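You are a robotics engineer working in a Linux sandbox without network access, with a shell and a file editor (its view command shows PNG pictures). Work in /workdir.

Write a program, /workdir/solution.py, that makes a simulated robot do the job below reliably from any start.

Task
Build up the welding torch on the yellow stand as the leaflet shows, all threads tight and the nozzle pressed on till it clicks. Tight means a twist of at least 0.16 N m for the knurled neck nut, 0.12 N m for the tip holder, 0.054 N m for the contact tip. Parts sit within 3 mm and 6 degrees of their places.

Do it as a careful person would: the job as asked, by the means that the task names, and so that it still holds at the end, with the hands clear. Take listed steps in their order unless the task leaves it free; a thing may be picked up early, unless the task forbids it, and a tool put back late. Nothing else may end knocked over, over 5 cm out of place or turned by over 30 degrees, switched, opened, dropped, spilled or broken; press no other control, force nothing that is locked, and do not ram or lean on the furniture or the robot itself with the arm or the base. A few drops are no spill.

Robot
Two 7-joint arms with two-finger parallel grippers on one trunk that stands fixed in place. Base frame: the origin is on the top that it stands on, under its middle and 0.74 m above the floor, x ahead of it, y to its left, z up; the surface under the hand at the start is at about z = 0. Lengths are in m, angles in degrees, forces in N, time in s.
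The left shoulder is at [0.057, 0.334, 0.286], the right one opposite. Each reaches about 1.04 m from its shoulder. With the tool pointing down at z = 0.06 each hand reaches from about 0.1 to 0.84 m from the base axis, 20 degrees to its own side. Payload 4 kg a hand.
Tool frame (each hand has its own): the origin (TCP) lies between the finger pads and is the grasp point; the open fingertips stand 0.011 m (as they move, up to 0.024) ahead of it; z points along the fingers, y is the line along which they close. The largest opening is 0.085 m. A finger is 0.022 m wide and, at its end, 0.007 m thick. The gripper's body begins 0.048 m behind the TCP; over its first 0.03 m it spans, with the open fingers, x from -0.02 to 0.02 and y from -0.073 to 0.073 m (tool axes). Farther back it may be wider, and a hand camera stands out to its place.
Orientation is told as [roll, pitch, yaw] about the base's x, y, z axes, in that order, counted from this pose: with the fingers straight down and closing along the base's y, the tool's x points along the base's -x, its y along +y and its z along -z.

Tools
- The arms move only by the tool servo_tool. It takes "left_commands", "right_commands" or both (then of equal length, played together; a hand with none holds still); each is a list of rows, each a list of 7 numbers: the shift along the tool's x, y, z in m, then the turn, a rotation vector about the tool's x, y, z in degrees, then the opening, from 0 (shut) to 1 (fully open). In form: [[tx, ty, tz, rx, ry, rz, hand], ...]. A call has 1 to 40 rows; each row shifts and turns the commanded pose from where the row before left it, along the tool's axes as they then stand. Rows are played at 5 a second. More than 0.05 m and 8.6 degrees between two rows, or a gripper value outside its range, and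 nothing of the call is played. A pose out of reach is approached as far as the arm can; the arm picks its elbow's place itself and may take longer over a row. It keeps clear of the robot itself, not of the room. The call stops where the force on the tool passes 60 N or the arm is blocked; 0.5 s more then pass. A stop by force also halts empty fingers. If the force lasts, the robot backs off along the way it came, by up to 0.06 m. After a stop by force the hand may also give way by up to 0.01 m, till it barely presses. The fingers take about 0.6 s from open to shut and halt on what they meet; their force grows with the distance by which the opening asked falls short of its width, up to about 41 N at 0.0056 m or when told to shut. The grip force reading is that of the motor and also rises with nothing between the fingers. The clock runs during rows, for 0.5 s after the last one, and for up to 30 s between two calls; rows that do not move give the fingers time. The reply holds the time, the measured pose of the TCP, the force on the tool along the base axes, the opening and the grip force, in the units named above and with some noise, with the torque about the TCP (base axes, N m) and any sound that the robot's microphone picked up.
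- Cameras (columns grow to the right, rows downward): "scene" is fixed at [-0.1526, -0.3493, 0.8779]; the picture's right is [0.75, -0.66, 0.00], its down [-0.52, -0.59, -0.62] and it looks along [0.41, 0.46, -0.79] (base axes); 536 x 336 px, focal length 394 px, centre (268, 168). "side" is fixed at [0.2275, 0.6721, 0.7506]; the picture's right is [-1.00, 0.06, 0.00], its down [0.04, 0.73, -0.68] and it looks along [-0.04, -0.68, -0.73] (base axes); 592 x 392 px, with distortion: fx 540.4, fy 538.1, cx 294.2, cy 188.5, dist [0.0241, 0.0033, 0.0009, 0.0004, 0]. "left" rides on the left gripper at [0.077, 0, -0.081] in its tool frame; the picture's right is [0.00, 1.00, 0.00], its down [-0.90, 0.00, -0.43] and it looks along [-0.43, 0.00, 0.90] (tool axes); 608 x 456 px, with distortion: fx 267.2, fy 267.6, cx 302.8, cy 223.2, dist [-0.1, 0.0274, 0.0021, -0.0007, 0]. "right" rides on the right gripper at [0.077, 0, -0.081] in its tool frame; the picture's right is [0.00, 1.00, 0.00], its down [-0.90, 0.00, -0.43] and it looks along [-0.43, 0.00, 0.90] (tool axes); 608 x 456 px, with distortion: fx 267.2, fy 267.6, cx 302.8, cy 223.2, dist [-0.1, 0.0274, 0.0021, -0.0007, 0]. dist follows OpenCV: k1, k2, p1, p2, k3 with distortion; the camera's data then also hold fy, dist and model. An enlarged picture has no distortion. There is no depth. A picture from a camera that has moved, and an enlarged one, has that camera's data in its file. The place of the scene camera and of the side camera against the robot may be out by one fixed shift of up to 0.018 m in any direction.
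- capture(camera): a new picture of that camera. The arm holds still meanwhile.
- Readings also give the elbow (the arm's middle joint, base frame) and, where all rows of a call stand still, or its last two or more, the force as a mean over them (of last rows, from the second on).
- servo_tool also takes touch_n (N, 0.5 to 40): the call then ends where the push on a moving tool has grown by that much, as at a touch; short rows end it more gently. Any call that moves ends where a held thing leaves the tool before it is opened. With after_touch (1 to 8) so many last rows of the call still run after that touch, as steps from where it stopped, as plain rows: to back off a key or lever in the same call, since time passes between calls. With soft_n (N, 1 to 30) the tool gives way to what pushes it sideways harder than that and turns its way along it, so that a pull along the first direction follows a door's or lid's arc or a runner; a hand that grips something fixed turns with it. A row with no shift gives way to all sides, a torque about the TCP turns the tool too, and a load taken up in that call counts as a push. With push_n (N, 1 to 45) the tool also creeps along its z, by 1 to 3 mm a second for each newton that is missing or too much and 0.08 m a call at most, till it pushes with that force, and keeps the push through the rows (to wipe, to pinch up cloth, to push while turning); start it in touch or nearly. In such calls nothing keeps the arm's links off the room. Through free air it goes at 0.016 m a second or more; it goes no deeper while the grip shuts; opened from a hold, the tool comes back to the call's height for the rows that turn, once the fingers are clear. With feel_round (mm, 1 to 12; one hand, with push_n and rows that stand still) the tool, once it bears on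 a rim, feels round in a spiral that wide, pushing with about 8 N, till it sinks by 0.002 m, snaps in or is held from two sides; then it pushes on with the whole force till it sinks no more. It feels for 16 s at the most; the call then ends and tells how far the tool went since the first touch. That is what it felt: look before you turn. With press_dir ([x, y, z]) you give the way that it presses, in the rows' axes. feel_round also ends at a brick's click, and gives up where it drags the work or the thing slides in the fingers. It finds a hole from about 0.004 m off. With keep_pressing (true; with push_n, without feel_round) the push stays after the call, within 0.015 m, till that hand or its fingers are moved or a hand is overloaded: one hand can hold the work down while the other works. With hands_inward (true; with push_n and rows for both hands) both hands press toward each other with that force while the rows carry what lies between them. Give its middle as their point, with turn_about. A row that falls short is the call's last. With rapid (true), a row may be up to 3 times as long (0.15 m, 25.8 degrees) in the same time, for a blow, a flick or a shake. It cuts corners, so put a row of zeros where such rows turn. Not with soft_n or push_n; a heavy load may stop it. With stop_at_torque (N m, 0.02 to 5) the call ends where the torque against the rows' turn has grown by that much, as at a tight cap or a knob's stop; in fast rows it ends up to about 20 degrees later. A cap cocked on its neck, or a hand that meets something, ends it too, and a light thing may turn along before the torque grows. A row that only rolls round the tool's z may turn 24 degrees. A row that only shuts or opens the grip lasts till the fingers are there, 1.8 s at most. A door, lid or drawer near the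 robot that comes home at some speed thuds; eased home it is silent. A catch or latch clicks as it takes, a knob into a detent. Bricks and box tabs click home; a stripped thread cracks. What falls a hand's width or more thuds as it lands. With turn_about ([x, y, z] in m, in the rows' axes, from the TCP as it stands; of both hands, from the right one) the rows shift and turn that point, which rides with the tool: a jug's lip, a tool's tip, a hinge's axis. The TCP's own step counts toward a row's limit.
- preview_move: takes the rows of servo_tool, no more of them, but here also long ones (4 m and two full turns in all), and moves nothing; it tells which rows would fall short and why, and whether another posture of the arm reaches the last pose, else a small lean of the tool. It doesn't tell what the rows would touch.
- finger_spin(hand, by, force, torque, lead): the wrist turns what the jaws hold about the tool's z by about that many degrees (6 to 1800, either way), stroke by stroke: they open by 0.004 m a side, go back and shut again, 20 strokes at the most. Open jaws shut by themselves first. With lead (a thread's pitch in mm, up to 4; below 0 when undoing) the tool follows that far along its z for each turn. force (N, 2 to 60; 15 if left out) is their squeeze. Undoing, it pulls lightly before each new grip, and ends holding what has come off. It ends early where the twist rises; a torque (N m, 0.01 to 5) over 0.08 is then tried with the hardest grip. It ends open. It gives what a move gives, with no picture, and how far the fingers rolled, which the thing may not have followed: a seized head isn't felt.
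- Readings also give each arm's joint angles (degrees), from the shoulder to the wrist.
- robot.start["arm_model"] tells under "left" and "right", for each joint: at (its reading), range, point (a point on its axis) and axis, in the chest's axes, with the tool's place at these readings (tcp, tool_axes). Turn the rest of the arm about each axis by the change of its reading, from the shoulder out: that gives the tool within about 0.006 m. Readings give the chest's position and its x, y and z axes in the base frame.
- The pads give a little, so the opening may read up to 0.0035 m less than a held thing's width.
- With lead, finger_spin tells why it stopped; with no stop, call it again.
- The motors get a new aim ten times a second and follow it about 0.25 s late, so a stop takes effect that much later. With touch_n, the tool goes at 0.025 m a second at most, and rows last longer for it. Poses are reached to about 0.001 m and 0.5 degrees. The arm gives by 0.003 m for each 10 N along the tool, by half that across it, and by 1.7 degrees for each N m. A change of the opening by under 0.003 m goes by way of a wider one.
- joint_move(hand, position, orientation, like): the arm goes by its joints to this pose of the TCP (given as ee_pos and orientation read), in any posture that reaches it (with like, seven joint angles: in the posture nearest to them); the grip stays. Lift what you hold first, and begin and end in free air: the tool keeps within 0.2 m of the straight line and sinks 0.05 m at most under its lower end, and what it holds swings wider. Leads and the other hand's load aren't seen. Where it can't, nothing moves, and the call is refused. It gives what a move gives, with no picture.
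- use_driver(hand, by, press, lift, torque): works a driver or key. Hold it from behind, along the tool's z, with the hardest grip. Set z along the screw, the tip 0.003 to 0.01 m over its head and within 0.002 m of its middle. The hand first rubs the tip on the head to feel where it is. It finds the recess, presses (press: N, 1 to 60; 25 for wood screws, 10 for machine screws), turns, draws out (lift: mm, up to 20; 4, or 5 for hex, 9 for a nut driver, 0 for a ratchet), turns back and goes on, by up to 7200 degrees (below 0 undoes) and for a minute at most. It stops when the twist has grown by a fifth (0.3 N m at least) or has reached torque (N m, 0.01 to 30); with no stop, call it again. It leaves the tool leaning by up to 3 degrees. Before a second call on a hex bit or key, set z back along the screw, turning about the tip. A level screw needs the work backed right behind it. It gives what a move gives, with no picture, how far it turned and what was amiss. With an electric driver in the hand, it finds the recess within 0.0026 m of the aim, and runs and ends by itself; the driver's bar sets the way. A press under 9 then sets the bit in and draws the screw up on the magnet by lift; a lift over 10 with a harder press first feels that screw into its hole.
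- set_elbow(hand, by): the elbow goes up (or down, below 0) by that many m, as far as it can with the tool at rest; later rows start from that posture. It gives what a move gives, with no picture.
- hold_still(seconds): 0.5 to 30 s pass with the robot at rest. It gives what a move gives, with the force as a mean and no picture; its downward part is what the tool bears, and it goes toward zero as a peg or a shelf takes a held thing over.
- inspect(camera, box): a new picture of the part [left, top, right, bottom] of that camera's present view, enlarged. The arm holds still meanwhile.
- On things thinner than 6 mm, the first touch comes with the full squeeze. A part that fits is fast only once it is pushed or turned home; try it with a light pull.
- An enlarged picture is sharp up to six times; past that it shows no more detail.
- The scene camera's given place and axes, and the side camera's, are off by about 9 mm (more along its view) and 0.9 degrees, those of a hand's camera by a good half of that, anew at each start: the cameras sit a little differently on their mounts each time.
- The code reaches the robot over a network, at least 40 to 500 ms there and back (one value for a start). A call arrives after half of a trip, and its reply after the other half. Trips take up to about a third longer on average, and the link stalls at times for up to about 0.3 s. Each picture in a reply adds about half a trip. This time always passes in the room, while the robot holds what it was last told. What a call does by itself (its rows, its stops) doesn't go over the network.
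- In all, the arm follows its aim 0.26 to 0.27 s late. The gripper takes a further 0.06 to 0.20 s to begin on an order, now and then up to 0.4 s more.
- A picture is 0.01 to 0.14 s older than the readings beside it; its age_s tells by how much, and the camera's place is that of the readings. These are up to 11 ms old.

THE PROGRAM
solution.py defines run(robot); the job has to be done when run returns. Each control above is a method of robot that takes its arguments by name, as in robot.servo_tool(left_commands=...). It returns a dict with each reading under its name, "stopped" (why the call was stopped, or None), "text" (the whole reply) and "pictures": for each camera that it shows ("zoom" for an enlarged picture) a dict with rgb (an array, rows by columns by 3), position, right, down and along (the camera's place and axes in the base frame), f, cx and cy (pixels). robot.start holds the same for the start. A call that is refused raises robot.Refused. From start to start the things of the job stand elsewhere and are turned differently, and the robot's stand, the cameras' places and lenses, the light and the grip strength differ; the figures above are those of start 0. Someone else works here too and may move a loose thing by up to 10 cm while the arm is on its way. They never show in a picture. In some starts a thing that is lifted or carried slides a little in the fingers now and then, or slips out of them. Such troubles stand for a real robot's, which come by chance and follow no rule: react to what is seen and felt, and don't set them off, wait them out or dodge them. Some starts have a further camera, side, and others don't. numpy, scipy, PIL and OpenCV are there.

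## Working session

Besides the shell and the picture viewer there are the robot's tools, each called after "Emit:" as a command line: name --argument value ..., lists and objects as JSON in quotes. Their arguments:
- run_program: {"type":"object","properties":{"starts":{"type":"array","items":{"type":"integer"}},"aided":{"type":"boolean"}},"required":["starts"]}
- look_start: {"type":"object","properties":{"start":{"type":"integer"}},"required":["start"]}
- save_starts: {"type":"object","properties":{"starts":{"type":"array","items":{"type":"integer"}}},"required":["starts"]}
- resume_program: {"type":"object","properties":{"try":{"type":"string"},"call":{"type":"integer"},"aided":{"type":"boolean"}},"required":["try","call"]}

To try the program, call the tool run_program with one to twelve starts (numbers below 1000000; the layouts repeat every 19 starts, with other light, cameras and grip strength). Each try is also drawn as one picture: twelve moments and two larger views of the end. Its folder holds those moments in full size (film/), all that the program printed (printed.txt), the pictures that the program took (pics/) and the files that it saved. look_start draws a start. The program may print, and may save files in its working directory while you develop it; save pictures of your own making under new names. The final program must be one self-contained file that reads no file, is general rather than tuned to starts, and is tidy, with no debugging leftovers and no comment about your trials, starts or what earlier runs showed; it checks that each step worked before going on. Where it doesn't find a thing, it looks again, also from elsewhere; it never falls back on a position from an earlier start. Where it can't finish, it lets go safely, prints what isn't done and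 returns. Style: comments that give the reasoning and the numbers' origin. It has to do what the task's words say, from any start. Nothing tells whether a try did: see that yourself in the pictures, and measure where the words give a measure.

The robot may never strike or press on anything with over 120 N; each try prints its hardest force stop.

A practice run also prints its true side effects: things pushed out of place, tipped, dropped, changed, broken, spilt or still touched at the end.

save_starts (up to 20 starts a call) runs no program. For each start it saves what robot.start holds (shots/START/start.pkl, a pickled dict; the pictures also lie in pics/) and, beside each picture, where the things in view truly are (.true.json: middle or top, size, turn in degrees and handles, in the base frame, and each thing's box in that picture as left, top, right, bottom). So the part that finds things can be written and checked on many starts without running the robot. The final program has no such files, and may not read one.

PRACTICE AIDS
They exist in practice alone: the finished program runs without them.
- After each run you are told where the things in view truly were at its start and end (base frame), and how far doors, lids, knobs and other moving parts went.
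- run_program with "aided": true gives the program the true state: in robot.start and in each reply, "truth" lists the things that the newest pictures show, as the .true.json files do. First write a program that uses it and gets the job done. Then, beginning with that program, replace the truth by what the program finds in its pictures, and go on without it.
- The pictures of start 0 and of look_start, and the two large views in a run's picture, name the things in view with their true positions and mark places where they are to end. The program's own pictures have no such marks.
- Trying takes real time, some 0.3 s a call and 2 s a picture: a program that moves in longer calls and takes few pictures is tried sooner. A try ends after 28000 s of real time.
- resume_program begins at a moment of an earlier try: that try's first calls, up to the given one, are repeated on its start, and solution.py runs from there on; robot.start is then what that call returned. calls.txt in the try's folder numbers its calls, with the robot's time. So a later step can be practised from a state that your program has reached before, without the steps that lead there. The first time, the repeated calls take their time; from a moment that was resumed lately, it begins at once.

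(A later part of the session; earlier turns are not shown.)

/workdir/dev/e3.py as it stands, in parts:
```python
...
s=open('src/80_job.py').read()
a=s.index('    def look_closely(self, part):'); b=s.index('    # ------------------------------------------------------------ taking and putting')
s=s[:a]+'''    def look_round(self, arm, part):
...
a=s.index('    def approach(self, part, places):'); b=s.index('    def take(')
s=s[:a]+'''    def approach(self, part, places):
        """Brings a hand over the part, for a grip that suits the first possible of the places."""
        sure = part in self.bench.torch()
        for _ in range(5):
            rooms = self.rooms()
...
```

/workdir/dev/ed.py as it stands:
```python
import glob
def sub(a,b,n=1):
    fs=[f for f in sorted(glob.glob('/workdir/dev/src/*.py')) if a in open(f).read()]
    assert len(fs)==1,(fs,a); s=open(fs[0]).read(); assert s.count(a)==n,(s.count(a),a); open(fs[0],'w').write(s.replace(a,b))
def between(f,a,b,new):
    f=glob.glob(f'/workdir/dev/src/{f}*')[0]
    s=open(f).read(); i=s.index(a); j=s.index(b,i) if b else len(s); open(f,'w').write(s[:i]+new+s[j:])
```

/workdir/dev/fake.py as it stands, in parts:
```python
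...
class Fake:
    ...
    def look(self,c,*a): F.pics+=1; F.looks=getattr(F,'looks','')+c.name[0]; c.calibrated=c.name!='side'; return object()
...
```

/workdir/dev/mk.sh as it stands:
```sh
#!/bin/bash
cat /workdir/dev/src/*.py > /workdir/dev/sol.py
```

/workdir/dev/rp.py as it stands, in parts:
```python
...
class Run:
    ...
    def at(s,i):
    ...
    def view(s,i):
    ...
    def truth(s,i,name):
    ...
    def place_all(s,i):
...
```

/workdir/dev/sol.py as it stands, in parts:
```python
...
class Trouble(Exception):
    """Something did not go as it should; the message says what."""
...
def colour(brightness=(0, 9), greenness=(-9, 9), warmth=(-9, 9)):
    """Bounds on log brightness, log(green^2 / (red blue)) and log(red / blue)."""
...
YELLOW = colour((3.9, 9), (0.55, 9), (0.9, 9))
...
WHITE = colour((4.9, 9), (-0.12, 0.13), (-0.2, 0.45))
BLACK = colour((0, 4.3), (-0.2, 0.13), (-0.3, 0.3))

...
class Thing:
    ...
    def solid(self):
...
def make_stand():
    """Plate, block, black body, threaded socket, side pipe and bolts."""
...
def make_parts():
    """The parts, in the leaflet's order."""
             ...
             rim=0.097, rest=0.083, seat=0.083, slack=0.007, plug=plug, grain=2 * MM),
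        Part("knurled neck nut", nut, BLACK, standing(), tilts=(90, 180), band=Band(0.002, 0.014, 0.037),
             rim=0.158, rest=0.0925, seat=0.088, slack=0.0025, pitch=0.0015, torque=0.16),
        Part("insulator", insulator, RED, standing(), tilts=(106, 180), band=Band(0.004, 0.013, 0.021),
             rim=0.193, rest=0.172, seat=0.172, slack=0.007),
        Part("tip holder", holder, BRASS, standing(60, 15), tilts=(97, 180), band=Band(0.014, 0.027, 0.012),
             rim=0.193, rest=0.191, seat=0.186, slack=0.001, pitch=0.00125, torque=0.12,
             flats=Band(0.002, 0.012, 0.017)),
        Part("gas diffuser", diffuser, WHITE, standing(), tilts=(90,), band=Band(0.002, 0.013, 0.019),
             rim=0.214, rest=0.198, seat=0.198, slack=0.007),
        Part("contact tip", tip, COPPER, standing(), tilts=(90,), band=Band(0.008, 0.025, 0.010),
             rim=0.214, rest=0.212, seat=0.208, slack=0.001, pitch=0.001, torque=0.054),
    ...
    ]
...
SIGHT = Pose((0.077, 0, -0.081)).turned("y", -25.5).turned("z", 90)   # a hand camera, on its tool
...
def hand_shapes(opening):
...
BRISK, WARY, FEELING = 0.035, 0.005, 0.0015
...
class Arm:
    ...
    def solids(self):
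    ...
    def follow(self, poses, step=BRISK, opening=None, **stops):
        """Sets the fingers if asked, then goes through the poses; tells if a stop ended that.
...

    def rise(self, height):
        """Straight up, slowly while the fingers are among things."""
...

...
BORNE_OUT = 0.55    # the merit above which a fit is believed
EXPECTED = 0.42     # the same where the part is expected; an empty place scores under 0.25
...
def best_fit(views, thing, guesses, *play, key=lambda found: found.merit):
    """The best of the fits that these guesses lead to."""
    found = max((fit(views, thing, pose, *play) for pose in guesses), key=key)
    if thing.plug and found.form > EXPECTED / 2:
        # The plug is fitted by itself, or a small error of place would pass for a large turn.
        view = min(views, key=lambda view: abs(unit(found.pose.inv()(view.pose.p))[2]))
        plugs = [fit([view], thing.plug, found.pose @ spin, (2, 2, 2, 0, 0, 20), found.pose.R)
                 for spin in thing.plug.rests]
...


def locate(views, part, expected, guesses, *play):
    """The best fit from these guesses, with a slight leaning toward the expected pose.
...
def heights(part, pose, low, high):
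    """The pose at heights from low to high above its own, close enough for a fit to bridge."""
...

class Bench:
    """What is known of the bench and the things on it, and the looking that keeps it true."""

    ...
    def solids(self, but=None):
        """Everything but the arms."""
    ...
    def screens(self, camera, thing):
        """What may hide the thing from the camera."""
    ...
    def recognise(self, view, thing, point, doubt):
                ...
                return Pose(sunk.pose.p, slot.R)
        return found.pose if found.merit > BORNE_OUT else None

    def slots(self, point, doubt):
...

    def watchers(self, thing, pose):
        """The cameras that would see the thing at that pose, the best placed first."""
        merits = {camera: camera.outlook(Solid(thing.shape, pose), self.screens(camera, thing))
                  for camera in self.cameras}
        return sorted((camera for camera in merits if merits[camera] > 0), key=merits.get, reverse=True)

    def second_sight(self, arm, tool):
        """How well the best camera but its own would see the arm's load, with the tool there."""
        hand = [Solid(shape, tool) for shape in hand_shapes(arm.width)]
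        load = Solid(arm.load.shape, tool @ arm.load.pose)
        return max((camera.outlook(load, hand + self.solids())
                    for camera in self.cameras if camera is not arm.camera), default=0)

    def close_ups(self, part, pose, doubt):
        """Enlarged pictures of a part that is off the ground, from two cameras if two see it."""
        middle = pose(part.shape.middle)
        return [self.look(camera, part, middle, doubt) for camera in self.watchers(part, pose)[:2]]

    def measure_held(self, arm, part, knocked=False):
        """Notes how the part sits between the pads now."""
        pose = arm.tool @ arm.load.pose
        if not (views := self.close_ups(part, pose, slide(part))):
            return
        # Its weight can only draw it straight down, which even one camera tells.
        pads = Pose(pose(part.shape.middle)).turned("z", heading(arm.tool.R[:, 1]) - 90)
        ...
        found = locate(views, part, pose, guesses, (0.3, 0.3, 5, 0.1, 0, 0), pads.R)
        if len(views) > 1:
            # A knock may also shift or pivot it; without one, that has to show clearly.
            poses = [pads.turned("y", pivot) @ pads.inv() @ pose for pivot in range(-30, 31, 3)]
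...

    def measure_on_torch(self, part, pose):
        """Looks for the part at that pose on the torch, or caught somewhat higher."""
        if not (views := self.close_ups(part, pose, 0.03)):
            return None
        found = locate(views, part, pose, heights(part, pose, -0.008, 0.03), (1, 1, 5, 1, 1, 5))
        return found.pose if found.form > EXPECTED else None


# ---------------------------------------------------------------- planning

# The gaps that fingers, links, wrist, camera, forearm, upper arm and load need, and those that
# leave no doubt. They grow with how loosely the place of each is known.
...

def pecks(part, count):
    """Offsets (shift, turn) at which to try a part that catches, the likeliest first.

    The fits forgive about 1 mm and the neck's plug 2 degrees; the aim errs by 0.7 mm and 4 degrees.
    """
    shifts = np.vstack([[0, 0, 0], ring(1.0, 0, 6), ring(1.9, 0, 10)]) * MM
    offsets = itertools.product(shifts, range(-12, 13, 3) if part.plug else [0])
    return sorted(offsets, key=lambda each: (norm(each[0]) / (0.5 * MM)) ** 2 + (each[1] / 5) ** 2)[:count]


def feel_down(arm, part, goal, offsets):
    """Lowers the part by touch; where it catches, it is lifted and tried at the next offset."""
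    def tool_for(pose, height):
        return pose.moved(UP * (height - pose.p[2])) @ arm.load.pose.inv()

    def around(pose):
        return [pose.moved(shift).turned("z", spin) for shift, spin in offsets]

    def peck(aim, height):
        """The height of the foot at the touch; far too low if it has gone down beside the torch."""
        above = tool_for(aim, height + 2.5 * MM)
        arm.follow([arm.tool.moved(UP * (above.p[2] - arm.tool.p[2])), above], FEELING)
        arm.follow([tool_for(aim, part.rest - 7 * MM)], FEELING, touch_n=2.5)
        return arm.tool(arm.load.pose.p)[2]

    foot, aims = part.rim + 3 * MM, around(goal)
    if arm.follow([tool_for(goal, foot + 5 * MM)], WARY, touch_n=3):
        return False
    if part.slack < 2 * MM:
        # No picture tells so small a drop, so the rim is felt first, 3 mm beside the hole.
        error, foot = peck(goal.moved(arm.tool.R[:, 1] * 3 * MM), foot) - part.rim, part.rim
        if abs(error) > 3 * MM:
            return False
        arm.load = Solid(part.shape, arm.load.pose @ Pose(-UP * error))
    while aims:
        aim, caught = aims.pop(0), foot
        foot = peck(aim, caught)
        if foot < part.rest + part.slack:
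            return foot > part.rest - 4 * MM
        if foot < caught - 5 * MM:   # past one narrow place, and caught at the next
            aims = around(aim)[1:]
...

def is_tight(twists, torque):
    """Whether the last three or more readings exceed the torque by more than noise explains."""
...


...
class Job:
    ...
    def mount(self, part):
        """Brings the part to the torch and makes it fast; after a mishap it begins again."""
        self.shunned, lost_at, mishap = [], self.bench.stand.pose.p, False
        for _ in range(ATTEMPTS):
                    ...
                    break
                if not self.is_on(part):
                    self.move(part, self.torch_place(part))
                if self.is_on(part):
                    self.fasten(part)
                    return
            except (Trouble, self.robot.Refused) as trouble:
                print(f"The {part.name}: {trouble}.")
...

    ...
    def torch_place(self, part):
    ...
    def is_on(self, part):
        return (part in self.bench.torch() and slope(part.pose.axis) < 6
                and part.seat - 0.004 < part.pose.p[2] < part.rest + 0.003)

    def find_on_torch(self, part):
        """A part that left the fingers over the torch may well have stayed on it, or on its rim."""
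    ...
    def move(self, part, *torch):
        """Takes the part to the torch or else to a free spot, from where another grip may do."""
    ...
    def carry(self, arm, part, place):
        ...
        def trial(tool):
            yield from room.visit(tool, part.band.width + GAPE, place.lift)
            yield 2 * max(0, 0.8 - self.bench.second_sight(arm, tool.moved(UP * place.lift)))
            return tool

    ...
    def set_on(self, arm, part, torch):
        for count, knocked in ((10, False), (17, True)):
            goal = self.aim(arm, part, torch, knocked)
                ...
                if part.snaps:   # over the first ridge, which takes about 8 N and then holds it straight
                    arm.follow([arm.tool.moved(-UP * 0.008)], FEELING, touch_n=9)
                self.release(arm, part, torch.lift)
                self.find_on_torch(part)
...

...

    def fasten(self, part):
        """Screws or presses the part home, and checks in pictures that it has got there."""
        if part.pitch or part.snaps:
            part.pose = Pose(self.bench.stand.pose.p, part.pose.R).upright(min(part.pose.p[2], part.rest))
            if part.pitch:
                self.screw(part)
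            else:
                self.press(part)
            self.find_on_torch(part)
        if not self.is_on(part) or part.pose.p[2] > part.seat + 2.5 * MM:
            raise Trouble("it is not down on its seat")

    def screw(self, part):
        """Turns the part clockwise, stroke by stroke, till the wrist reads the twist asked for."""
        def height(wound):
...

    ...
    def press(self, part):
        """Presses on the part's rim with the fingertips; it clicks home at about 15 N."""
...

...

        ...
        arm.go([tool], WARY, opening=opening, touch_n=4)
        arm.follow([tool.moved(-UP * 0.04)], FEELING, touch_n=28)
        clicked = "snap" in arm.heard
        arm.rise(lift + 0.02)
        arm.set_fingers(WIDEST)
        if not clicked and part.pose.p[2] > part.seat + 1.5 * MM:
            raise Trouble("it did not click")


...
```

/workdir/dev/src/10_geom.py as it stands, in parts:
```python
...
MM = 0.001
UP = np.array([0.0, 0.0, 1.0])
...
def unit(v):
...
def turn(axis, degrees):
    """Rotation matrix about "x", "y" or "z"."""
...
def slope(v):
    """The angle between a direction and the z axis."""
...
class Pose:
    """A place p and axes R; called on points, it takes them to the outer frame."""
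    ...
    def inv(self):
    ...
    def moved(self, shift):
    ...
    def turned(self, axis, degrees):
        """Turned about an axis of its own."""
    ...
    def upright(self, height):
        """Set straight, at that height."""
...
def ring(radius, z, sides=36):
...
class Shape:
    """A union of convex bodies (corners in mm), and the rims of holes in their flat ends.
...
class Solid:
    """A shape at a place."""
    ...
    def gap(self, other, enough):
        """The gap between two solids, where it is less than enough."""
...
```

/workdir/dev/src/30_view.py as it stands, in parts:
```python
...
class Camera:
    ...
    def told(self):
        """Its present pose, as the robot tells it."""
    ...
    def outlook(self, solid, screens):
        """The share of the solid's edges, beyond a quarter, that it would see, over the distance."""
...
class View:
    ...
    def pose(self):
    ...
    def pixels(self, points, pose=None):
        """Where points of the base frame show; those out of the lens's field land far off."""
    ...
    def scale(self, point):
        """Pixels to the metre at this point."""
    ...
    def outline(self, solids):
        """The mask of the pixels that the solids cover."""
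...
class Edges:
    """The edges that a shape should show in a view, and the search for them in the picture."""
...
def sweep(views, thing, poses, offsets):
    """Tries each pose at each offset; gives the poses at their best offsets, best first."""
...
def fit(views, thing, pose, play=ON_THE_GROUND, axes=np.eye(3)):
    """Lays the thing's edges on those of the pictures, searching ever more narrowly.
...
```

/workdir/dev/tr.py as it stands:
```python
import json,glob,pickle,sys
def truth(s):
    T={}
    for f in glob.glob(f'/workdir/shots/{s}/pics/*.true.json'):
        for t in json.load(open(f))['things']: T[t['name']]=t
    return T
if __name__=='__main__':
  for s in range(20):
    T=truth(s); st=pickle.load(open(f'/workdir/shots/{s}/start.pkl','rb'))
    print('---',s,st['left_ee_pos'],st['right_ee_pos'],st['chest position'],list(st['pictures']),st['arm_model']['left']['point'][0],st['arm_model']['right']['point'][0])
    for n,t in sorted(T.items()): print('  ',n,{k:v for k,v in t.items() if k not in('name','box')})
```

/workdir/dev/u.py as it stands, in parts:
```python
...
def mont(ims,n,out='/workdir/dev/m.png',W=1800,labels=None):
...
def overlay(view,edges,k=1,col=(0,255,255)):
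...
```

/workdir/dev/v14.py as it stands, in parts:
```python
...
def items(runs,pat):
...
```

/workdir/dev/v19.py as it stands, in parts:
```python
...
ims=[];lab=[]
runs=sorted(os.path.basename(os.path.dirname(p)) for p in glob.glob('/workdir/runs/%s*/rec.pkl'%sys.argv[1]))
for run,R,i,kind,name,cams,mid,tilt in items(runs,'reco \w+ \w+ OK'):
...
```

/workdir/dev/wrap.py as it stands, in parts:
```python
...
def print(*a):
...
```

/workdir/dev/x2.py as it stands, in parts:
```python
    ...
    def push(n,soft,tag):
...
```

View /workdir/dev/m.png

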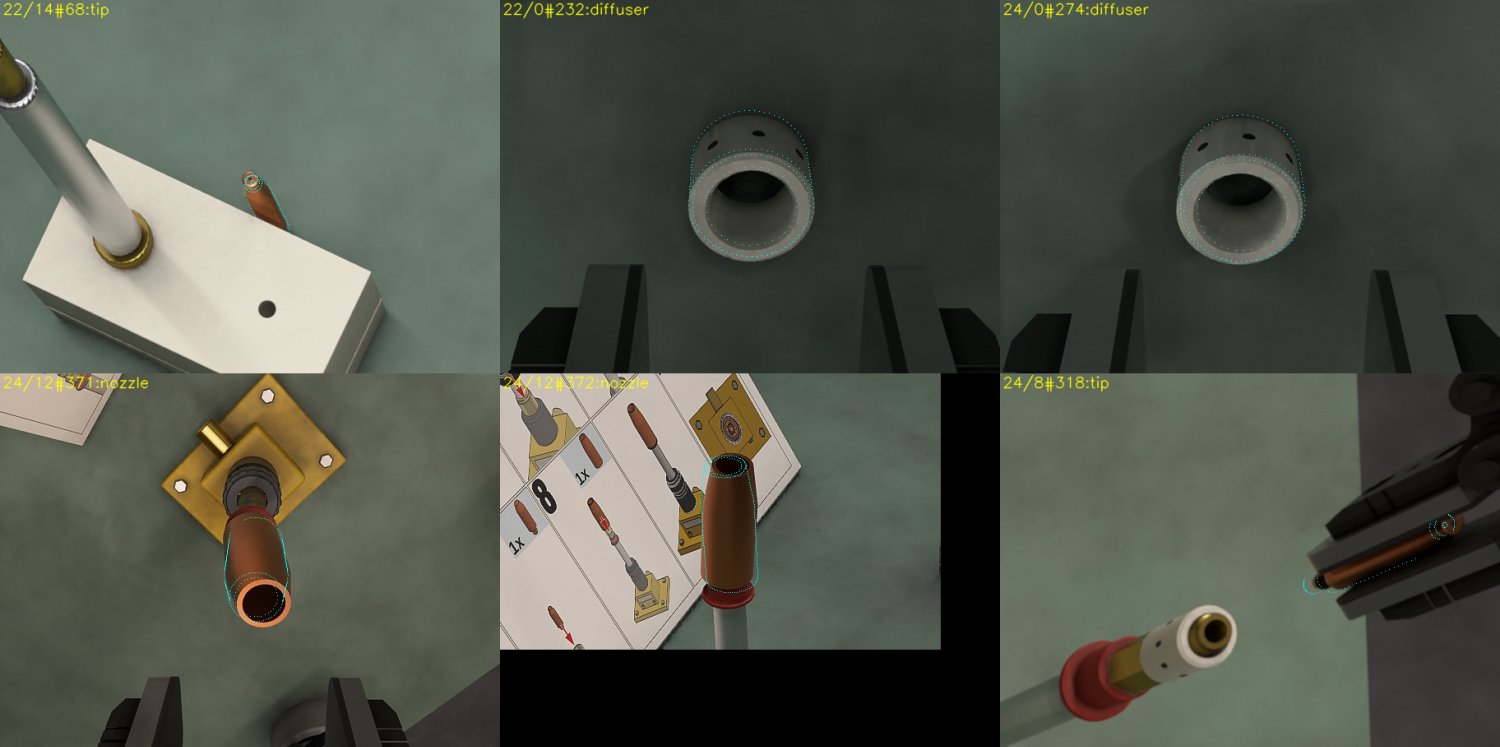

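```bash
cd /workdir/dev; export OMP_NUM_THREADS=1 OPENBLAS_NUM_THREADS=1; cat > v22.py <<'E'
"""registration of far views on the torch"""
from v14 import *
import os,sys,time
runs=sorted(os.path.basename(os.path.dirname(p)) for p in glob.glob('/workdir/runs/%s*/rec.pkl'%sys.argv[1]))
P=make_parts(); S=make_stand()
@cache
def built(n):
    bodies=[b/MM for b in S.shape.bodies]+[(b+UP*p.seat)/MM for p in P[:n] for b in p.shape.bodies if len(b)>12]
    return Thing('torch',Shape(bodies,chrome=(107.5,171.9)),YELLOW,[],2*MM)
last=None
for run,R,i,kind,name,cams,mid,tilt in items(runs,'held|meas'):
    B=R.bench; part=R.parts[name]; n=B.parts.index(part)
    if norm((mid-B.stand.pose.p)[:2])>0.02: continue
    R.at(i); R.place_all(i); T=built(n)
    for j in range(i-len(cams)+1,i+1):
        v=R.view(j)
        if norm(v.pose.p-mid)<0.35: continue
        own=[t.shape for t in [B.stand]+B.parts[:n]]
        v.screens=[s for s in B.screens(v.camera,None) if s.shape not in own and v.outline([s]).any()]
        t=time.process_time(); f=fit([v],T,B.stand.pose,(3,3,3,0,0,0)); d=(f.pose.p-B.stand.pose.p)*1e3
        if run!=last: print('\n',run,end=' '); last=run
        print(f'{name[:3]}/{v.camera.name[:2]} s{f.support:.2f}',d.round(1),end='; ')
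print(time.process_time()-t)
E
python v22.py 024 | sed 's/\[ /[/g; s/  */ /g'
```

```text
 024_start0 nec/sc s0.71 [0. -0. 0.]; nec/sc s0.74 [-0. 0. -0.]; nec/sc s0.74 [0. 0. 0.]; nec/sc s0.72 [0. 0. 0.]; nec/sc s0.74 [-0. 0. -0.]; nec/sc s0.66 [-0.1 -0. -0. ]; nut/sc s0.73 [0.4 0.2 0.3]; nut/sc s0.59 [-0.1 -0. -0. ]; nut/sc s0.59 [-0.1 -0. -0.1]; ins/sc s0.68 [-0. 0.3 0.1]; ins/sc s0.72 [0.2 -0. 0.1]; hol/sc s0.60 [-0.4 0.3 -0.1]; hol/sc s0.61 [0. 0.5 0.2]; hol/sc s0.58 [0.1 -0.1 0. ]; dif/sc s0.65 [0.1 -0.2 -0.1]; dif/sc s0.62 [0.1 -0.1 0. ]; tip/sc s0.62 [0.1 -0.2 -0.1]; tip/sc s0.69 [0.2 -0.1 0.1]; noz/sc s0.77 [0.2 -0.1 0. ]; noz/sc s0.74 [0.2 -0.1 0. ]; noz/sc s0.76 [0.2 -0.1 0.1]; noz/sc s0.67 [0.5 0.1 0.3]; noz/sc s0.70 [0.3 0.1 0.2]; 
 024_start10 nec/le s0.69 [-0.2 -0. 0. ]; nec/le s0.69 [-0.1 0. -0. ]; nec/le s0.68 [-0.2 0. -0. ]; nec/sc s0.79 [-0.1 -0.1 -0. ]; nec/le s0.69 [-0.2 -0.1 0.1]; nec/sc s0.79 [-0.1 -0.1 -0.1]; nec/le s0.68 [-0.1 0.1 -0. ]; nec/sc s0.80 [-0.1 -0.1 -0.1]; nec/le s0.62 [-0.1 0.1 -0.1]; nut/le s0.57 [-0.2 -0.2 0.2]; nut/le s0.54 [-0.1 -0.3 0.3]; nut/le s0.57 [-0.2 0.2 -0.1]; nut/le s0.56 [-0.3 0.3 -0.2]; nut/le s0.56 [-0.3 0.3 -0.2]; nut/le s0.57 [-0.3 0.3 -0.3]; nut/le s0.55 [-0.3 0.2 -0.1]; nut/le s0.56 [-0.3 0.3 -0.2]; ins/sc s0.68 [-0.2 -0.2 -0. ]; ins/sc s0.71 [-0. -0.2 -0.1]; hol/le s0.61 [0.3 -0.3 0.2]; hol/le s0.55 [0.4 -0.2 0.1]; hol/sc s0.64 [-0.7 0.1 0.6]; dif/sc s0.65 [-0.6 0.2 0.6]; dif/sc s0.62 [-0.5 0. 0.4]; dif/le s0.57 [-0.2 -0.8 0.6]; dif/le s0.55 [-0.2 -0.7 0.6]; dif/le s0.55 [-0.1 -0.7 0.6]; dif/le s0.56 [-0.2 -0.7 0.6]; dif/le s0.57 [-0.2 -0.7 0.6]; tip/le s0.55 [-0. -0.7 0.6]; dif/le s0.59 [-0.2 -0.8 0.6]; tip/le s0.56 [-0.1 -0.7 0.6]; tip/sc s0.61 [-0.5 0.3 0.6]; tip/le s0.54 [-0.2 -0.7 0.6]; noz/sc s0.91 [-0.5 -0.1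 0.3]; noz/sc s0.79 [-0.8 0.2 0.8]; noz/sc s0.81 [-0.8 0.2 0.8]; noz/sc s0.94 [-0.6 0.1 0.5]; 
 024_start12 nec/sc s0.84 [-0. 0.1 -0.2]; nec/sc s0.65 [0. 0.2 -0.1]; nut/sc s0.77 [-0.1 0.1 -0.2]; nut/sc s0.60 [-0. 0.3 -0.3]; nut/sc s0.61 [-0.1 0.3 -0.4]; ins/sc s0.73 [0.1 0.2 -0.1]; ins/sc s0.76 [0.1 0.2 -0.1]; hol/sc s0.61 [-0.3 0.1 -0.3]; hol/sc s0.64 [-0.1 -0.2 0.2]; hol/sc s0.62 [-0.2 -0. -0.2]; hol/sc s0.62 [0.1 -0.1 0.2]; hol/sc s0.69 [0.2 -0.2 0.3]; dif/sc s0.65 [-0. 0. -0.1]; dif/sc s0.67 [0.3 -0.2 0.4]; tip/sc s0.65 [-0. 0.2 -0.2]; tip/sc s0.65 [-0.1 0.2 -0.2]; tip/sc s0.62 [-0. 0.2 -0.2]; tip/sc s0.64 [0.2 -0.2 0.3]; tip/sc s0.63 [0.1 -0.1 0.2]; noz/sc s0.00 [0. 0. 0.]; noz/sc s0.97 [-0.1 -0.3 0.2]; noz/sc s0.98 [-0.1 -0.3 0.2]; noz/sc s0.81 [0.2 -0.2 0.4]; noz/sc s0.92 [0.3 -0.1 0.3]; 
 024_start3 nec/si s0.76 [0.1 0.2 -0.1]; nec/si s0.77 [0.1 0.2 -0.1]; nec/si s0.69 [-0. -0.1 0. ]; nut/si s0.72 [-0.1 -0.5 0.3]; nut/si s0.61 [0. -0.1 0. ]; nut/ri s0.65 [-0.2 0.2 0.3]; ins/si s0.70 [0.3 -0.1 -0.1]; ins/si s0.71 [0.3 -0.1 -0.1]; ins/si s0.73 [0.2 0. -0.1]; hol/si s0.69 [0.6 0.1 -0.3]; hol/si s0.68 [-0.1 -0. 0. ]; hol/si s0.67 [0.2 -0. -0.1]; dif/si s0.66 [0.3 -0. -0.1]; dif/si s0.69 [0.1 -0. -0. ]; tip/si s0.69 [0.4 -0. -0.2]; tip/si s0.69 [0.4 -0. -0.2]; tip/si s0.68 [0.4 -0. -0.2]; dif/si s0.71 [0.2 0. -0.1]; tip/si s0.68 [0.4 -0. -0.2]; tip/si s0.68 [0.4 -0. -0.2]; tip/si s0.68 [0.4 -0. -0.2]; dif/si s0.71 [0.2 0. -0.1]; tip/si s0.69 [0.5 -0. -0.2]; tip/si s0.66 [0.4 -0. -0.2]; tip/si s0.67 [0.3 -0. -0.1]; noz/si s0.69 [0.3 -0. -0.1]; noz/si s0.69 [0.3 -0.1 -0.1]; noz/si s0.77 [0.4 -0.1 -0.1]; noz/si s0.67 [-0. -0.2 0.1]; noz/si s0.79 [0. -0.2 0.1]; 
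 024_start5 nec/sc s0.87 [0.1 -0.1 -0.1]; nec/sc s0.87 [0. -0.1 -0.1]; nec/sc s0.67 [0. 0. -0.]; nut/le s0.66 [-1.3 -0.1 0.1]; nut/le s0.58 [-1.4 -0.3 0.2]; nut/le s0.59 [-1.3 0.1 -0.1]; ins/sc s0.68 [0. -0.1 -0.1]; ins/sc s0.80 [-0.1 -0. 0.1]; hol/le s0.63 [-0.2 -0. 0. ]; hol/le s0.61 [0.3 -0.4 0.3]; hol/sc s0.60 [-0.5 -0.2 0.5]; dif/sc s0.68 [-0.2 -0.3 -0. ]; dif/sc s0.52 [-0.4 -0.1 0.4]; tip/le s0.61 [-0.7 0.3 -0.3]; tip/le s0.60 [-0.9 0.2 -0.2]; tip/le s0.61 [-0.7 0.4 -0.3]; noz/sc s0.00 [0. 0. 0.]; noz/le s0.62 [-0.7 0.3 -0.3]; noz/le s0.64 [-0.7 0.3 -0.2]; 
 024_start8 nec/le s0.68 [-0.2 0. -0. ]; nec/le s0.67 [-0. 0. -0.]; nec/le s0.67 [-0.1 0. -0.1]; nec/si s0.65 [-0.3 0. -0.2]; nut/le s0.52 [-0.3 0.1 -0.2]; nut/le s0.53 [-0.2 0.1 -0.1]; nut/le s0.54 [-0.1 0.1 -0.1]; nut/le s0.54 [-0.3 0.2 -0.2]; ins/si s0.75 [0.1 0.4 -0. ]; ins/si s0.70 [-0.1 0. -0.1]; hol/si s0.62 [0.4 0.6 0.1]; hol/si s0.65 [-0.2 -0.1 -0.1]; hol/le s0.59 [0.3 -0.6 0.5]; dif/le s0.52 [0. -0.6 0.4]; dif/le s0.57 [0.1 -0.5 0.4]; tip/le s0.47 [-0.2 -0.6 0.4]; tip/le s0.47 [-0.1 -0.6 0.4]; tip/le s0.47 [-0.2 -0.6 0.4]; dif/le s0.58 [0.2 -0.5 0.4]; dif/sc s0.62 [-0.1 0.3 0.3]; tip/le s0.47 [-0.2 -0.6 0.4]; tip/le s0.52 [-0. -0.6 0.5]; tip/le s0.46 [-0. -0.7 0.5]; noz/si s0.86 [0.3 0.3 0.1]; noz/le s0.55 [0.3 -0.5 0.5]; noz/le s0.58 [0.2 -0.6 0.5]; 0.16736105599999718
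```

```bash
cd /workdir/dev; export OMP_NUM_THREADS=1 OPENBLAS_NUM_THREADS=1; cat > v23.py <<'E'
from rp import *
R=Run('024_start8'); ims=[]; lab=[]
for i in (317,318,321,354):
    v=R.view(i); R.place_all(i); part=R.parts['tip']; a=R.arms['right']; print(i,R.truth(i,'tip'),a.tool.p,v.pose.p)
    c=v.pixels(part.middle); r=int(0.024*v.scale(part.middle)); k=max(1,round(200/r)); x,y=np.int32(c*k)
    for E in ([],[Edges(v,part.shape,part.pose),Edges(v,a.solids[0].shape,a.tool)]):
        im=overlay(v,E,k); im=np.uint8(255*(im/255)**0.6); ims.append(cv2.resize(im[max(0,y-r*k):y+r*k,max(0,x-r*k):x+r*k],(380,380))); lab.append(i)
mont(ims[::2]+ims[1::2],4)
E
python v23.py
```

```text
317 {'centre': [0.541, -0.11, 0.259], 'yaw': -88.0, 'tilt': 0, 'foot_top_z': [0.243, 0.275]} [ 0.5411 -0.1102  0.276 ] [ 0.5001 -0.0411  0.3563]
318 {'centre': [0.541, -0.11, 0.259], 'yaw': -88.0, 'tilt': 0, 'foot_top_z': [0.243, 0.275]} [ 0.5411 -0.1102  0.276 ] [0.4346 0.2706 0.588 ]
321 {'centre': [0.54, -0.113, 0.256], 'yaw': -88.0, 'tilt': 3, 'foot_top_z': [0.24, 0.273]} [ 0.5404 -0.1141  0.2733] [0.4346 0.2706 0.588 ]
354 {'centre': [0.54, -0.111, 0.259], 'yaw': -97.0, 'tilt': 0, 'foot_top_z': [0.243, 0.275]} [ 0.5413 -0.1137  0.2751] [0.4346 0.2706 0.588 ]
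```

View /workdir/dev/m.png

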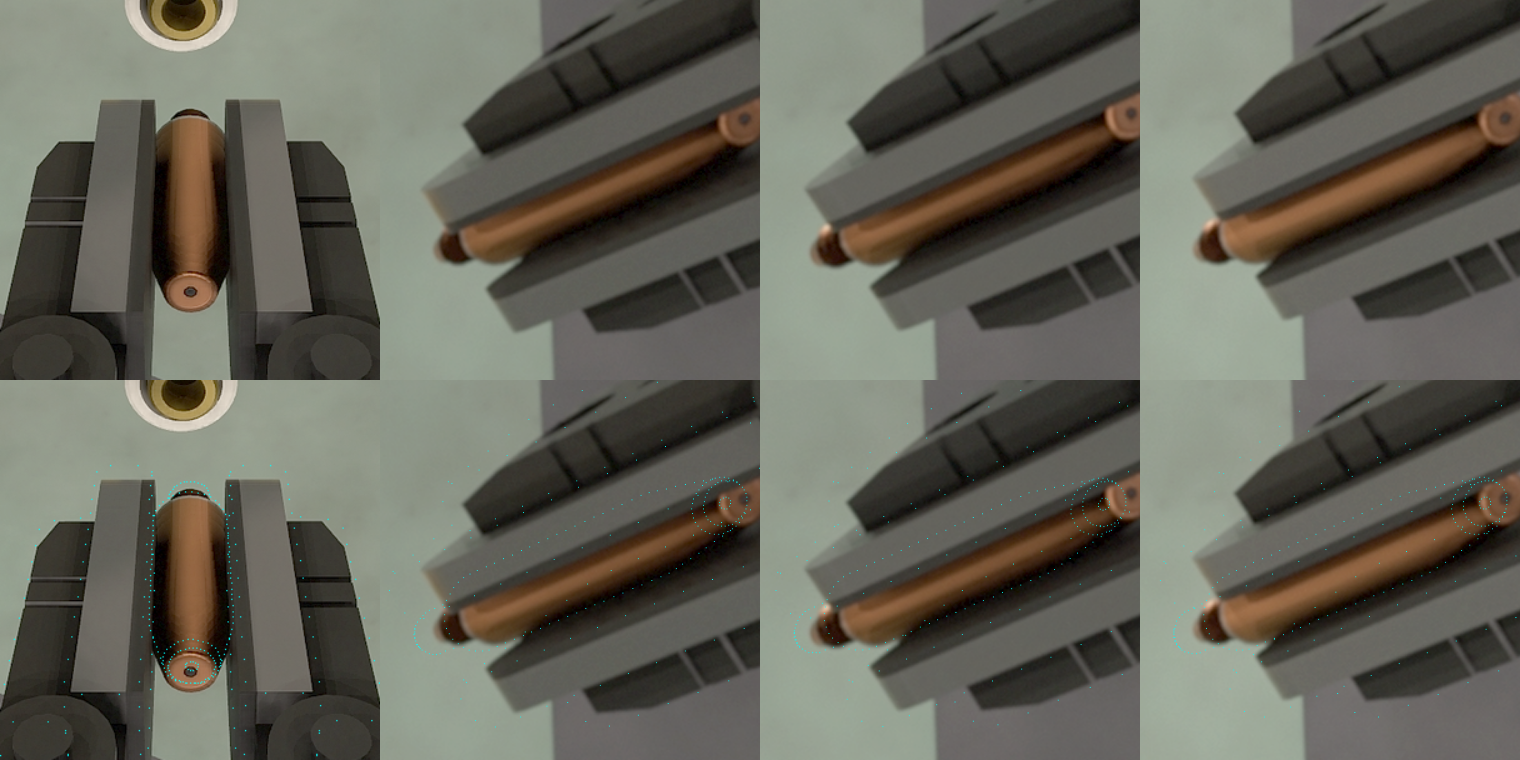

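```bash
cd /workdir/dev; export OMP_NUM_THREADS=1 OPENBLAS_NUM_THREADS=1; cat > p1.py <<'E'
from ed import *
sub('''BLACK = colour(''','''PALE = colour((4.5, 9), (-0.12, 0.13), (-0.2, 0.45))   # white, even in the shade
BLACK = colour(''')
sub('diffuser, WHITE','diffuser, PALE')
sub('''class Bench:
''','''def parallax(point, eye, other):
    """The sine of the angle between two lines of sight to the point."""
    return norm(np.cross(unit(eye - point), unit(other - point)))


class Bench:
''')
between('60','    def watchers(','    def measure_held','''    def watchers(self, thing, pose):
        """The cameras that would see the thing at that pose, and how well."""
        merits = {camera: camera.outlook(Solid(thing.shape, pose), self.screens(camera, thing))
                  for camera in self.cameras}
        return {camera: merit for camera, merit in merits.items() if merit > 0}

    def second_sight(self, arm, tool):
        """How much another camera would add to the hand's own view of its load, with the tool there."""
        screens = [Solid(shape, tool) for shape in hand_shapes(arm.width)] + self.solids()
        load = Solid(arm.load.shape, tool @ arm.load.pose)
        return max((camera.outlook(load, screens) * parallax(load.pose.p, tool(SIGHT.p), camera.told().p)
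                    for camera in self.cameras if camera is not arm.camera), default=0)

    def close_ups(self, part, pose, doubt):
        """Enlarged pictures of a part off the ground: the best, and the one that adds most to it."""
        merits, views = self.watchers(part, pose), []
        while merits and len(views) < 2:
            best = max(merits, key=merits.get)
            views.append(self.look(best, part, pose(part.shape.middle), doubt))
            merits = {camera: merit * parallax(pose.p, best.told().p, camera.told().p)
                      for camera, merit in merits.items() if camera is not best}
        return views

''')
sub('''        if len(views) > 1:
            # A knock''','''        if parallax(pads.p, views[0].pose.p, views[-1].pose.p) > 0.4:
            # A knock''')
sub("2 * max(0, 0.8 - self.bench.second_sight","3 * max(0, 0.5 - self.bench.second_sight")
sub('''    if thing.plug and found.form > EXPECTED / 2:
        # The plug is fitted by itself, or a small error of place would pass for a large turn.
        view = min(views, key=lambda view: abs(unit(found.pose.inv()(view.pose.p))[2]))
        plugs''','''    view = max(views, key=lambda view: slope(found.pose.inv()(view.pose.p)))
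    if thing.plug and slope(found.pose.inv()(view.pose.p)) > 28:   # from nearer its axis the collar hides it
        # The plug is fitted by itself, or a small error of place would pass for a large turn.
        plugs''')
sub('''        found = locate(views, part, pose, heights(part, pose, -0.008, 0.03), (1, 1, 5, 1, 1, 5))
''','''        found = locate(views, part, pose, heights(part, pose, -0.008, 0.03), (1, 1, 5, 1, 1, 5))
        if found.form < BORNE_OUT:
            cocked = [pose.turned("z", way).turned("y", tilt).turned("z", -way)
                      for tilt in (6, 12) for way in range(0, 360, 30)]
            guesses = sweep(views, part, cocked, np.outer(np.arange(-0.004, 0.03, part.grain), UP))
            found = locate(views, part, pose, guesses[:4] + [found.pose], (1, 1, 5, 1, 1, 5))
''')
sub('''"""Looks for the part at that pose on the torch, or caught somewhat higher."""''','''"""Looks for the part at that pose on the torch, or caught somewhat higher, or cocked."""''')
sub('''        return found.pose if found.merit > BORNE_OUT else None
''','''        if isinstance(thing, Part) and self.stand.solid.gap(Solid(thing.shape, found.pose), 0) < -4 * MM:
            return None   # it cannot be inside the stand
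        return found.pose if found.merit > BORNE_OUT else None
''')
sub('''    def rise(self, height):''','''    def push(self, force):
        """Pushes straight down and gives way to the sides, so that a chamfer can guide the load."""
        self.follow([self.tool] * 9, push_n=force, soft_n=1, press_dir=(-UP @ self.tool.R).tolist())

    def rise(self, height):''')
between('80','def pecks(','def is_tight','''def pecks(part, count):
    """Offsets (shift, turn) at which to try a part that catches, the likeliest first.

    The chamfers forgive about 1.2 mm and the neck's socket 3 degrees, which the aim may just miss.
    """
    shifts = np.vstack([[0, 0, 0], ring(1.5, 0, 6), ring(2.8, 0, 10)]) * MM
    offsets = itertools.product(shifts, range(-16, 17, 4) if part.plug else [0])
    ranked = sorted(offsets, key=lambda each: math.hypot(norm(each[0]) / MM, each[1] / 4))
    return ranked[:3 * count if part.plug else count]


def feel_down(arm, part, goal, offsets):
    """Lowers the part by touch; where it catches, it is lifted and tried at the next offset."""
    def foot():
        return arm.tool(arm.load.pose.p)[2]

    def is_down():
        return foot() < part.rest + part.slack

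    def hover(pose, height):
        tool = pose.moved(UP * (height + 2.5 * MM - pose.p[2])) @ arm.load.pose.inv()
        arm.follow([arm.tool.moved(UP * (tool.p[2] - arm.tool.p[2])), tool], FEELING)

    def touch():
        arm.follow([arm.tool.moved(UP * (part.rest - 7 * MM - foot()))], FEELING, touch_n=2.5)
        return foot()

    if arm.follow([goal.moved(UP * (part.rim + 8 * MM - part.rest)) @ arm.load.pose.inv()], WARY, touch_n=3):
        return False
    caught, untried = part.rim + 3 * MM, list(offsets)
    if part.slack < 2 * MM:
        # No picture tells so small a drop, so the rim is felt first, 3 mm beside the hole.
        hover(goal.moved(arm.tool.R[:, 1] * 3 * MM), caught)
        error, caught = touch() - part.rim, part.rim
        if abs(error) > 3 * MM:
            return False
        arm.load = Solid(part.shape, arm.load.pose @ Pose(-UP * error))
    while untried and not is_down():
        shift, spin = untried.pop(0)
        hover(goal.moved(shift).turned("z", spin), caught)
        touch()
        if not is_down():
            arm.push(7)
        if foot() < min(caught, part.rim) - 4 * MM:   # past one narrow place, which has centred it
            goal, untried = arm.tool @ arm.load.pose, list(offsets)
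        caught = foot()
    return is_down() and foot() > part.rest - 4 * MM   # any lower, it is beside the torch


''')
sub('''        for count, knocked in ((10, False), (17, True)):''','''        for count, knocked in ((7, False), (17, True)):''')
sub('''                    arm.follow([arm.tool.moved(-UP * 0.008)], FEELING, touch_n=9)
''','''                    arm.push(11)
''')
sub('''slope(part.pose.axis) < 6
                and part.seat - 0.004 < part.pose.p[2] < part.rest + 0.003)''','''slope(part.pose.axis) < 8
                and part.seat - 0.004 < part.pose.p[2] < part.rest + 0.004)''')
between('80','    def fasten(','    def screw','''    def fasten(self, part):
        """Screws or presses the part home, and checks in pictures that it is still there."""
        part.pose = Pose(self.bench.stand.pose.p, part.pose.R).upright(min(part.pose.p[2], part.rest))
        if part.pitch:
            self.screw(part)
        else:
            self.press(part)
        self.find_on_torch(part)
        if not self.is_on(part):
            raise Trouble("it is not in its place")
        if part.pitch and part.wound < part.thread / 2 and part.pose.p[2] > part.seat + 2.5 * MM:
            raise Trouble("it has come tight above its seat")

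''')
sub('''                if not self.is_on(part):
                    self.move(part, self.torch_place(part))
                if self.is_on(part):
                    self.fasten(part)
                    return
''','''                # What twice would not go fast is not sitting right, and is set on anew.
                if not self.is_on(part) or in_vain == 2:
                    in_vain = 0
                    self.move(part, self.torch_place(part))
                if self.is_on(part):
                    in_vain += 1
                    if part.pitch or part.snaps:
                        self.fasten(part)
                    return
''')
sub('''self.shunned, lost_at, mishap = [], self.bench.stand.pose.p, False''','''self.shunned, lost_at, mishap, in_vain = [], self.bench.stand.pose.p, False, 0''')
sub('''        clicked = "snap" in arm.heard
''','''        # It may have clicked already as it was set on; then its height tells.
        home = "snap" in arm.heard or part.pose.p[2] + 0.006 + arm.tool.p[2] - tool.p[2] < part.seat + 1.5 * MM
''')
sub('''        if not clicked and part.pose.p[2] > part.seat + 1.5 * MM:''','''        if not home:''')
sub('''tool.moved(-UP * 0.04)], FEELING, touch_n=28''','''tool.moved(-UP * 0.05)], FEELING, touch_n=28''')
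E
python p1.py; ./mk.sh; cat fake.py | cut -c1-220
```

```text
"""Kinematic stand-in for the robot with perfect vision: tests plans and logic."""
import sys,time
from u import *
import sol
from sol import *
from tr import truth
STANDS=json.load(open('/workdir/dev/stands.json'))
def rpy(R): return Rotation.from_matrix(R@FINGERS_DOWN).as_euler('xyz',degrees=True)
class Fake:
    class Refused(Exception): pass
    def __init__(s,k,edit=None):
        s.start=st=pickle.load(open(f'/workdir/shots/{k}/start.pkl','rb')); s.t=0; s.calls=0;s.pics=0
        T={**truth(k+19),**truth(k)}; p,y=STANDS[str(k)]
        s.parts={p.name:p for p in make_parts()}
        s.true={'stand':Pose(p).turned('z',y)}
        for n,t in T.items():
            c=np.array(t['centre'])
            if t['tilt']>45: s.true[n]=Pose(c*(1,1,0)).turned('z',{9:122,10:60}[k])@tipped(s.parts[n].shape,90)[0]
            else: s.true[n]=Pose([*c[:2],t['foot_top_z'][0]]).turned('z',t['yaw'])
        if 'nylon block' not in s.true:
            N=s.true['torch neck']; s.true['nylon block']=min((N@Pose((d,0,-0.01)) for d in(-.03,.03)),key=lambda P:norm(P.p-p))
        if edit: edit(s)
        s.tool={n:Pose(st[n+'_ee_pos'],FINGERS_DOWN) for n in('left','right')}; s.w={'left':.085,'right':.085}; s.held={}; s.turn={}
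    def reply(s,stopped=None,**k):
        r={'stopped':stopped,**k}; s.calls+=1
        for n,T in s.tool.items():
            q=inverse(SHOULDERS[n],T); assert q is not None,'out of reach'
            r|={n+'_wrist_force':[0,0,0],n+'_torque':[0,0,s.tq(n)],n+'_ee_pos':T.p,n+'_orientation':rpy(T.R),n+'_width':s.w[n],n+'_elbow':forward(SHOULDERS[n],q)[0]}
        return r
    def tq(s,n):
        if n not in s.held or not s.held[n][2]: return 0
        m=s.held[n][0]; return max(0,s.turn.get(m,0)-s.parts[m].thread)*0.02
    def hold_still(s,seconds): s.t+=seconds; return s.reply()
    def joint_move(s,hand,position,orientation,like):
        s.tool[hand]=Pose(position,Rotation.from_euler('xyz',orientation,degrees=True).as_matrix()@FINGERS_DOWN); s.t+=3; return s.reply()
    def servo_tool(s,left_commands=None,right_commands=None,touch_n=None,stop_at_torque=None):
        n='left' if left_commands else 'right'; s.t+=0.8; S=s.true['stand'].p
        for row in left_commands or right_commands:
            row=np.array(row); assert norm(row[:3])<=0.05 and norm(row[3:6])<=8.6 and 0<=row[6]<=1
            s.t+=0.2; old=s.tool[n]; T=s.tool[n]=old@Pose(row[:3],rotation(np.radians(row[3:6]))); w=row[6]*.085
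            if abs(w-s.w[n])>0.001 and not (w==0 and n in s.held): s.t+=0.6
            if w>0:
                s.w[n]=w; s.held.pop(n,None)
                if touch_n and touch_n>15 and T.p[2]<0.268: s.true['gas nozzle']=Pose(S+UP*0.175); return s.reply('touch',heard='snap')
            elif n not in s.held:
                s.w[n]=0
                d={m:Solid(p.shape,s.true[m]).distance(T([[x,0,z] for x in np.linspace(-.011,.011,12) for z in (0,0.01,0.018,0.022)])).min() for m,p in s.parts.items()}
                c=[m for m in d if d[m]<-0.001]
                if c: m=c[-1]; s.held[n]=(m,T.inv()@s.true[m],norm((s.true[m].p-S)[:2])<0.005); s.w[n]=((s.held[n][2] and s.parts[m].flats) or s.parts[m].band).width
            else:
                m,L,on=s.held[n]; P=s.true[m]=T@L; p=s.parts[m]
                if on:
                    s.turn[m]=s.turn.get(m,0)-np.degrees(rotvec(T.R@old.R.T)[2])
                    if stop_at_torque and s.turn[m]>(p.rest-p.seat)/p.pitch*360: return s.reply('torque')
                elif touch_n and T.p[2]<old.p[2]:
                    under=(p.rest if norm((P.p-S)[:2])<0.0015 else p.rim)-P.p[2] if norm((P.p-S)[:2])<0.005 else -P(p.shape.corners)[:,2].min()
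                    if under>0: s.tool[n]=T.moved(UP*under); s.true[m]=s.tool[n]@L; return s.reply('touch')
        return s.reply()
def setup(k,edit=None,verbose=True):
    F=Fake(k,edit)
    def see(self,thing):
        F.pics+=1; thing.pose=F.true[thing.name]; return True
    Bench.spot=lambda self,c,thing,*a: see(self,thing)
    Bench.find=lambda self,thing,v: see(self,thing)
    def close_ups(self,part,pose,d): n=len(self.watchers(part,pose)[:2]); F.pics+=n; F.looks+=str(n); return [1]*min(n,1)
    Bench.close_ups=close_ups
    sol.locate=lambda v,part,*a: Fit(F.true[part.name],[1],1,1,1)
    def overlook(self,c): self.outline=np.float32(F.true['stand']([[-.64,-.3,0],[.64,-.3,0],[.64,.55,0],[-.64,.55,0]])[:,:2])
    Bench.overlook=overlook
    def look(self,c,*a): F.pics+=1; F.looks=getattr(F,'looks','')+c.name[0]; c.calibrated=c.name!='side'; return object()
    Bench.look=look
    sol.sweep=lambda v,t,poses,o:poses
    sol.fit=lambda v,t,p,*a,**k:Fit(p,[1],1,1,1); sol.reconcile=lambda s,p,pl:(p,0)
    return F
def lean(part,tool):
    g=part.pose.inv()@tool; return round(np.degrees(np.arctan2(g.R[2,0],-g.R[2,2])))
_pp,_ps=sol.plan_pick,sol.plan_strokes
def pp(rooms,part,place,*sh):
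    t=time.time(); c=_pp(rooms,part,place,*sh); t=time.time()-t
    if len(rooms)>1 or not c: print(f'[{part.name.split()[-1]}',f'{c[0].name[0]} {lean(part,c[1])} z{c[1].p[2]*1e3:.0f}'+' narrow'*bool(c[2]<part.band.width+.009)+' P'*place.index(c[3]) if c else 'NONE',f'{t:.0f}s]',end=
def ps(rooms,part,lift):
    t=time.time(); c=_ps(rooms,part,lift); t=time.time()-t
    print(f'<{c[0].name[0]} {lean(part,c[1])} arc {c[2]} {t:.0f}s>' if c else '<NONE>',end=' '); return c
sol.plan_pick,sol.plan_strokes=pp,ps
sol.print=lambda *a: None if a[0].endswith(('is on.','N m.')) else print('\n  ',*a,end=' ')
if __name__=='__main__':
    sol.ATTEMPTS=3
    for k in map(int,sys.argv[1:]):
        F=setup(k); t=time.time(); print('##',k,end=' '); sol.run(F); print(F.looks,f'sim {F.t:.0f} calls {F.calls} pics {F.pics} cpu {time.time()-t:.0f}',flush=True)
```

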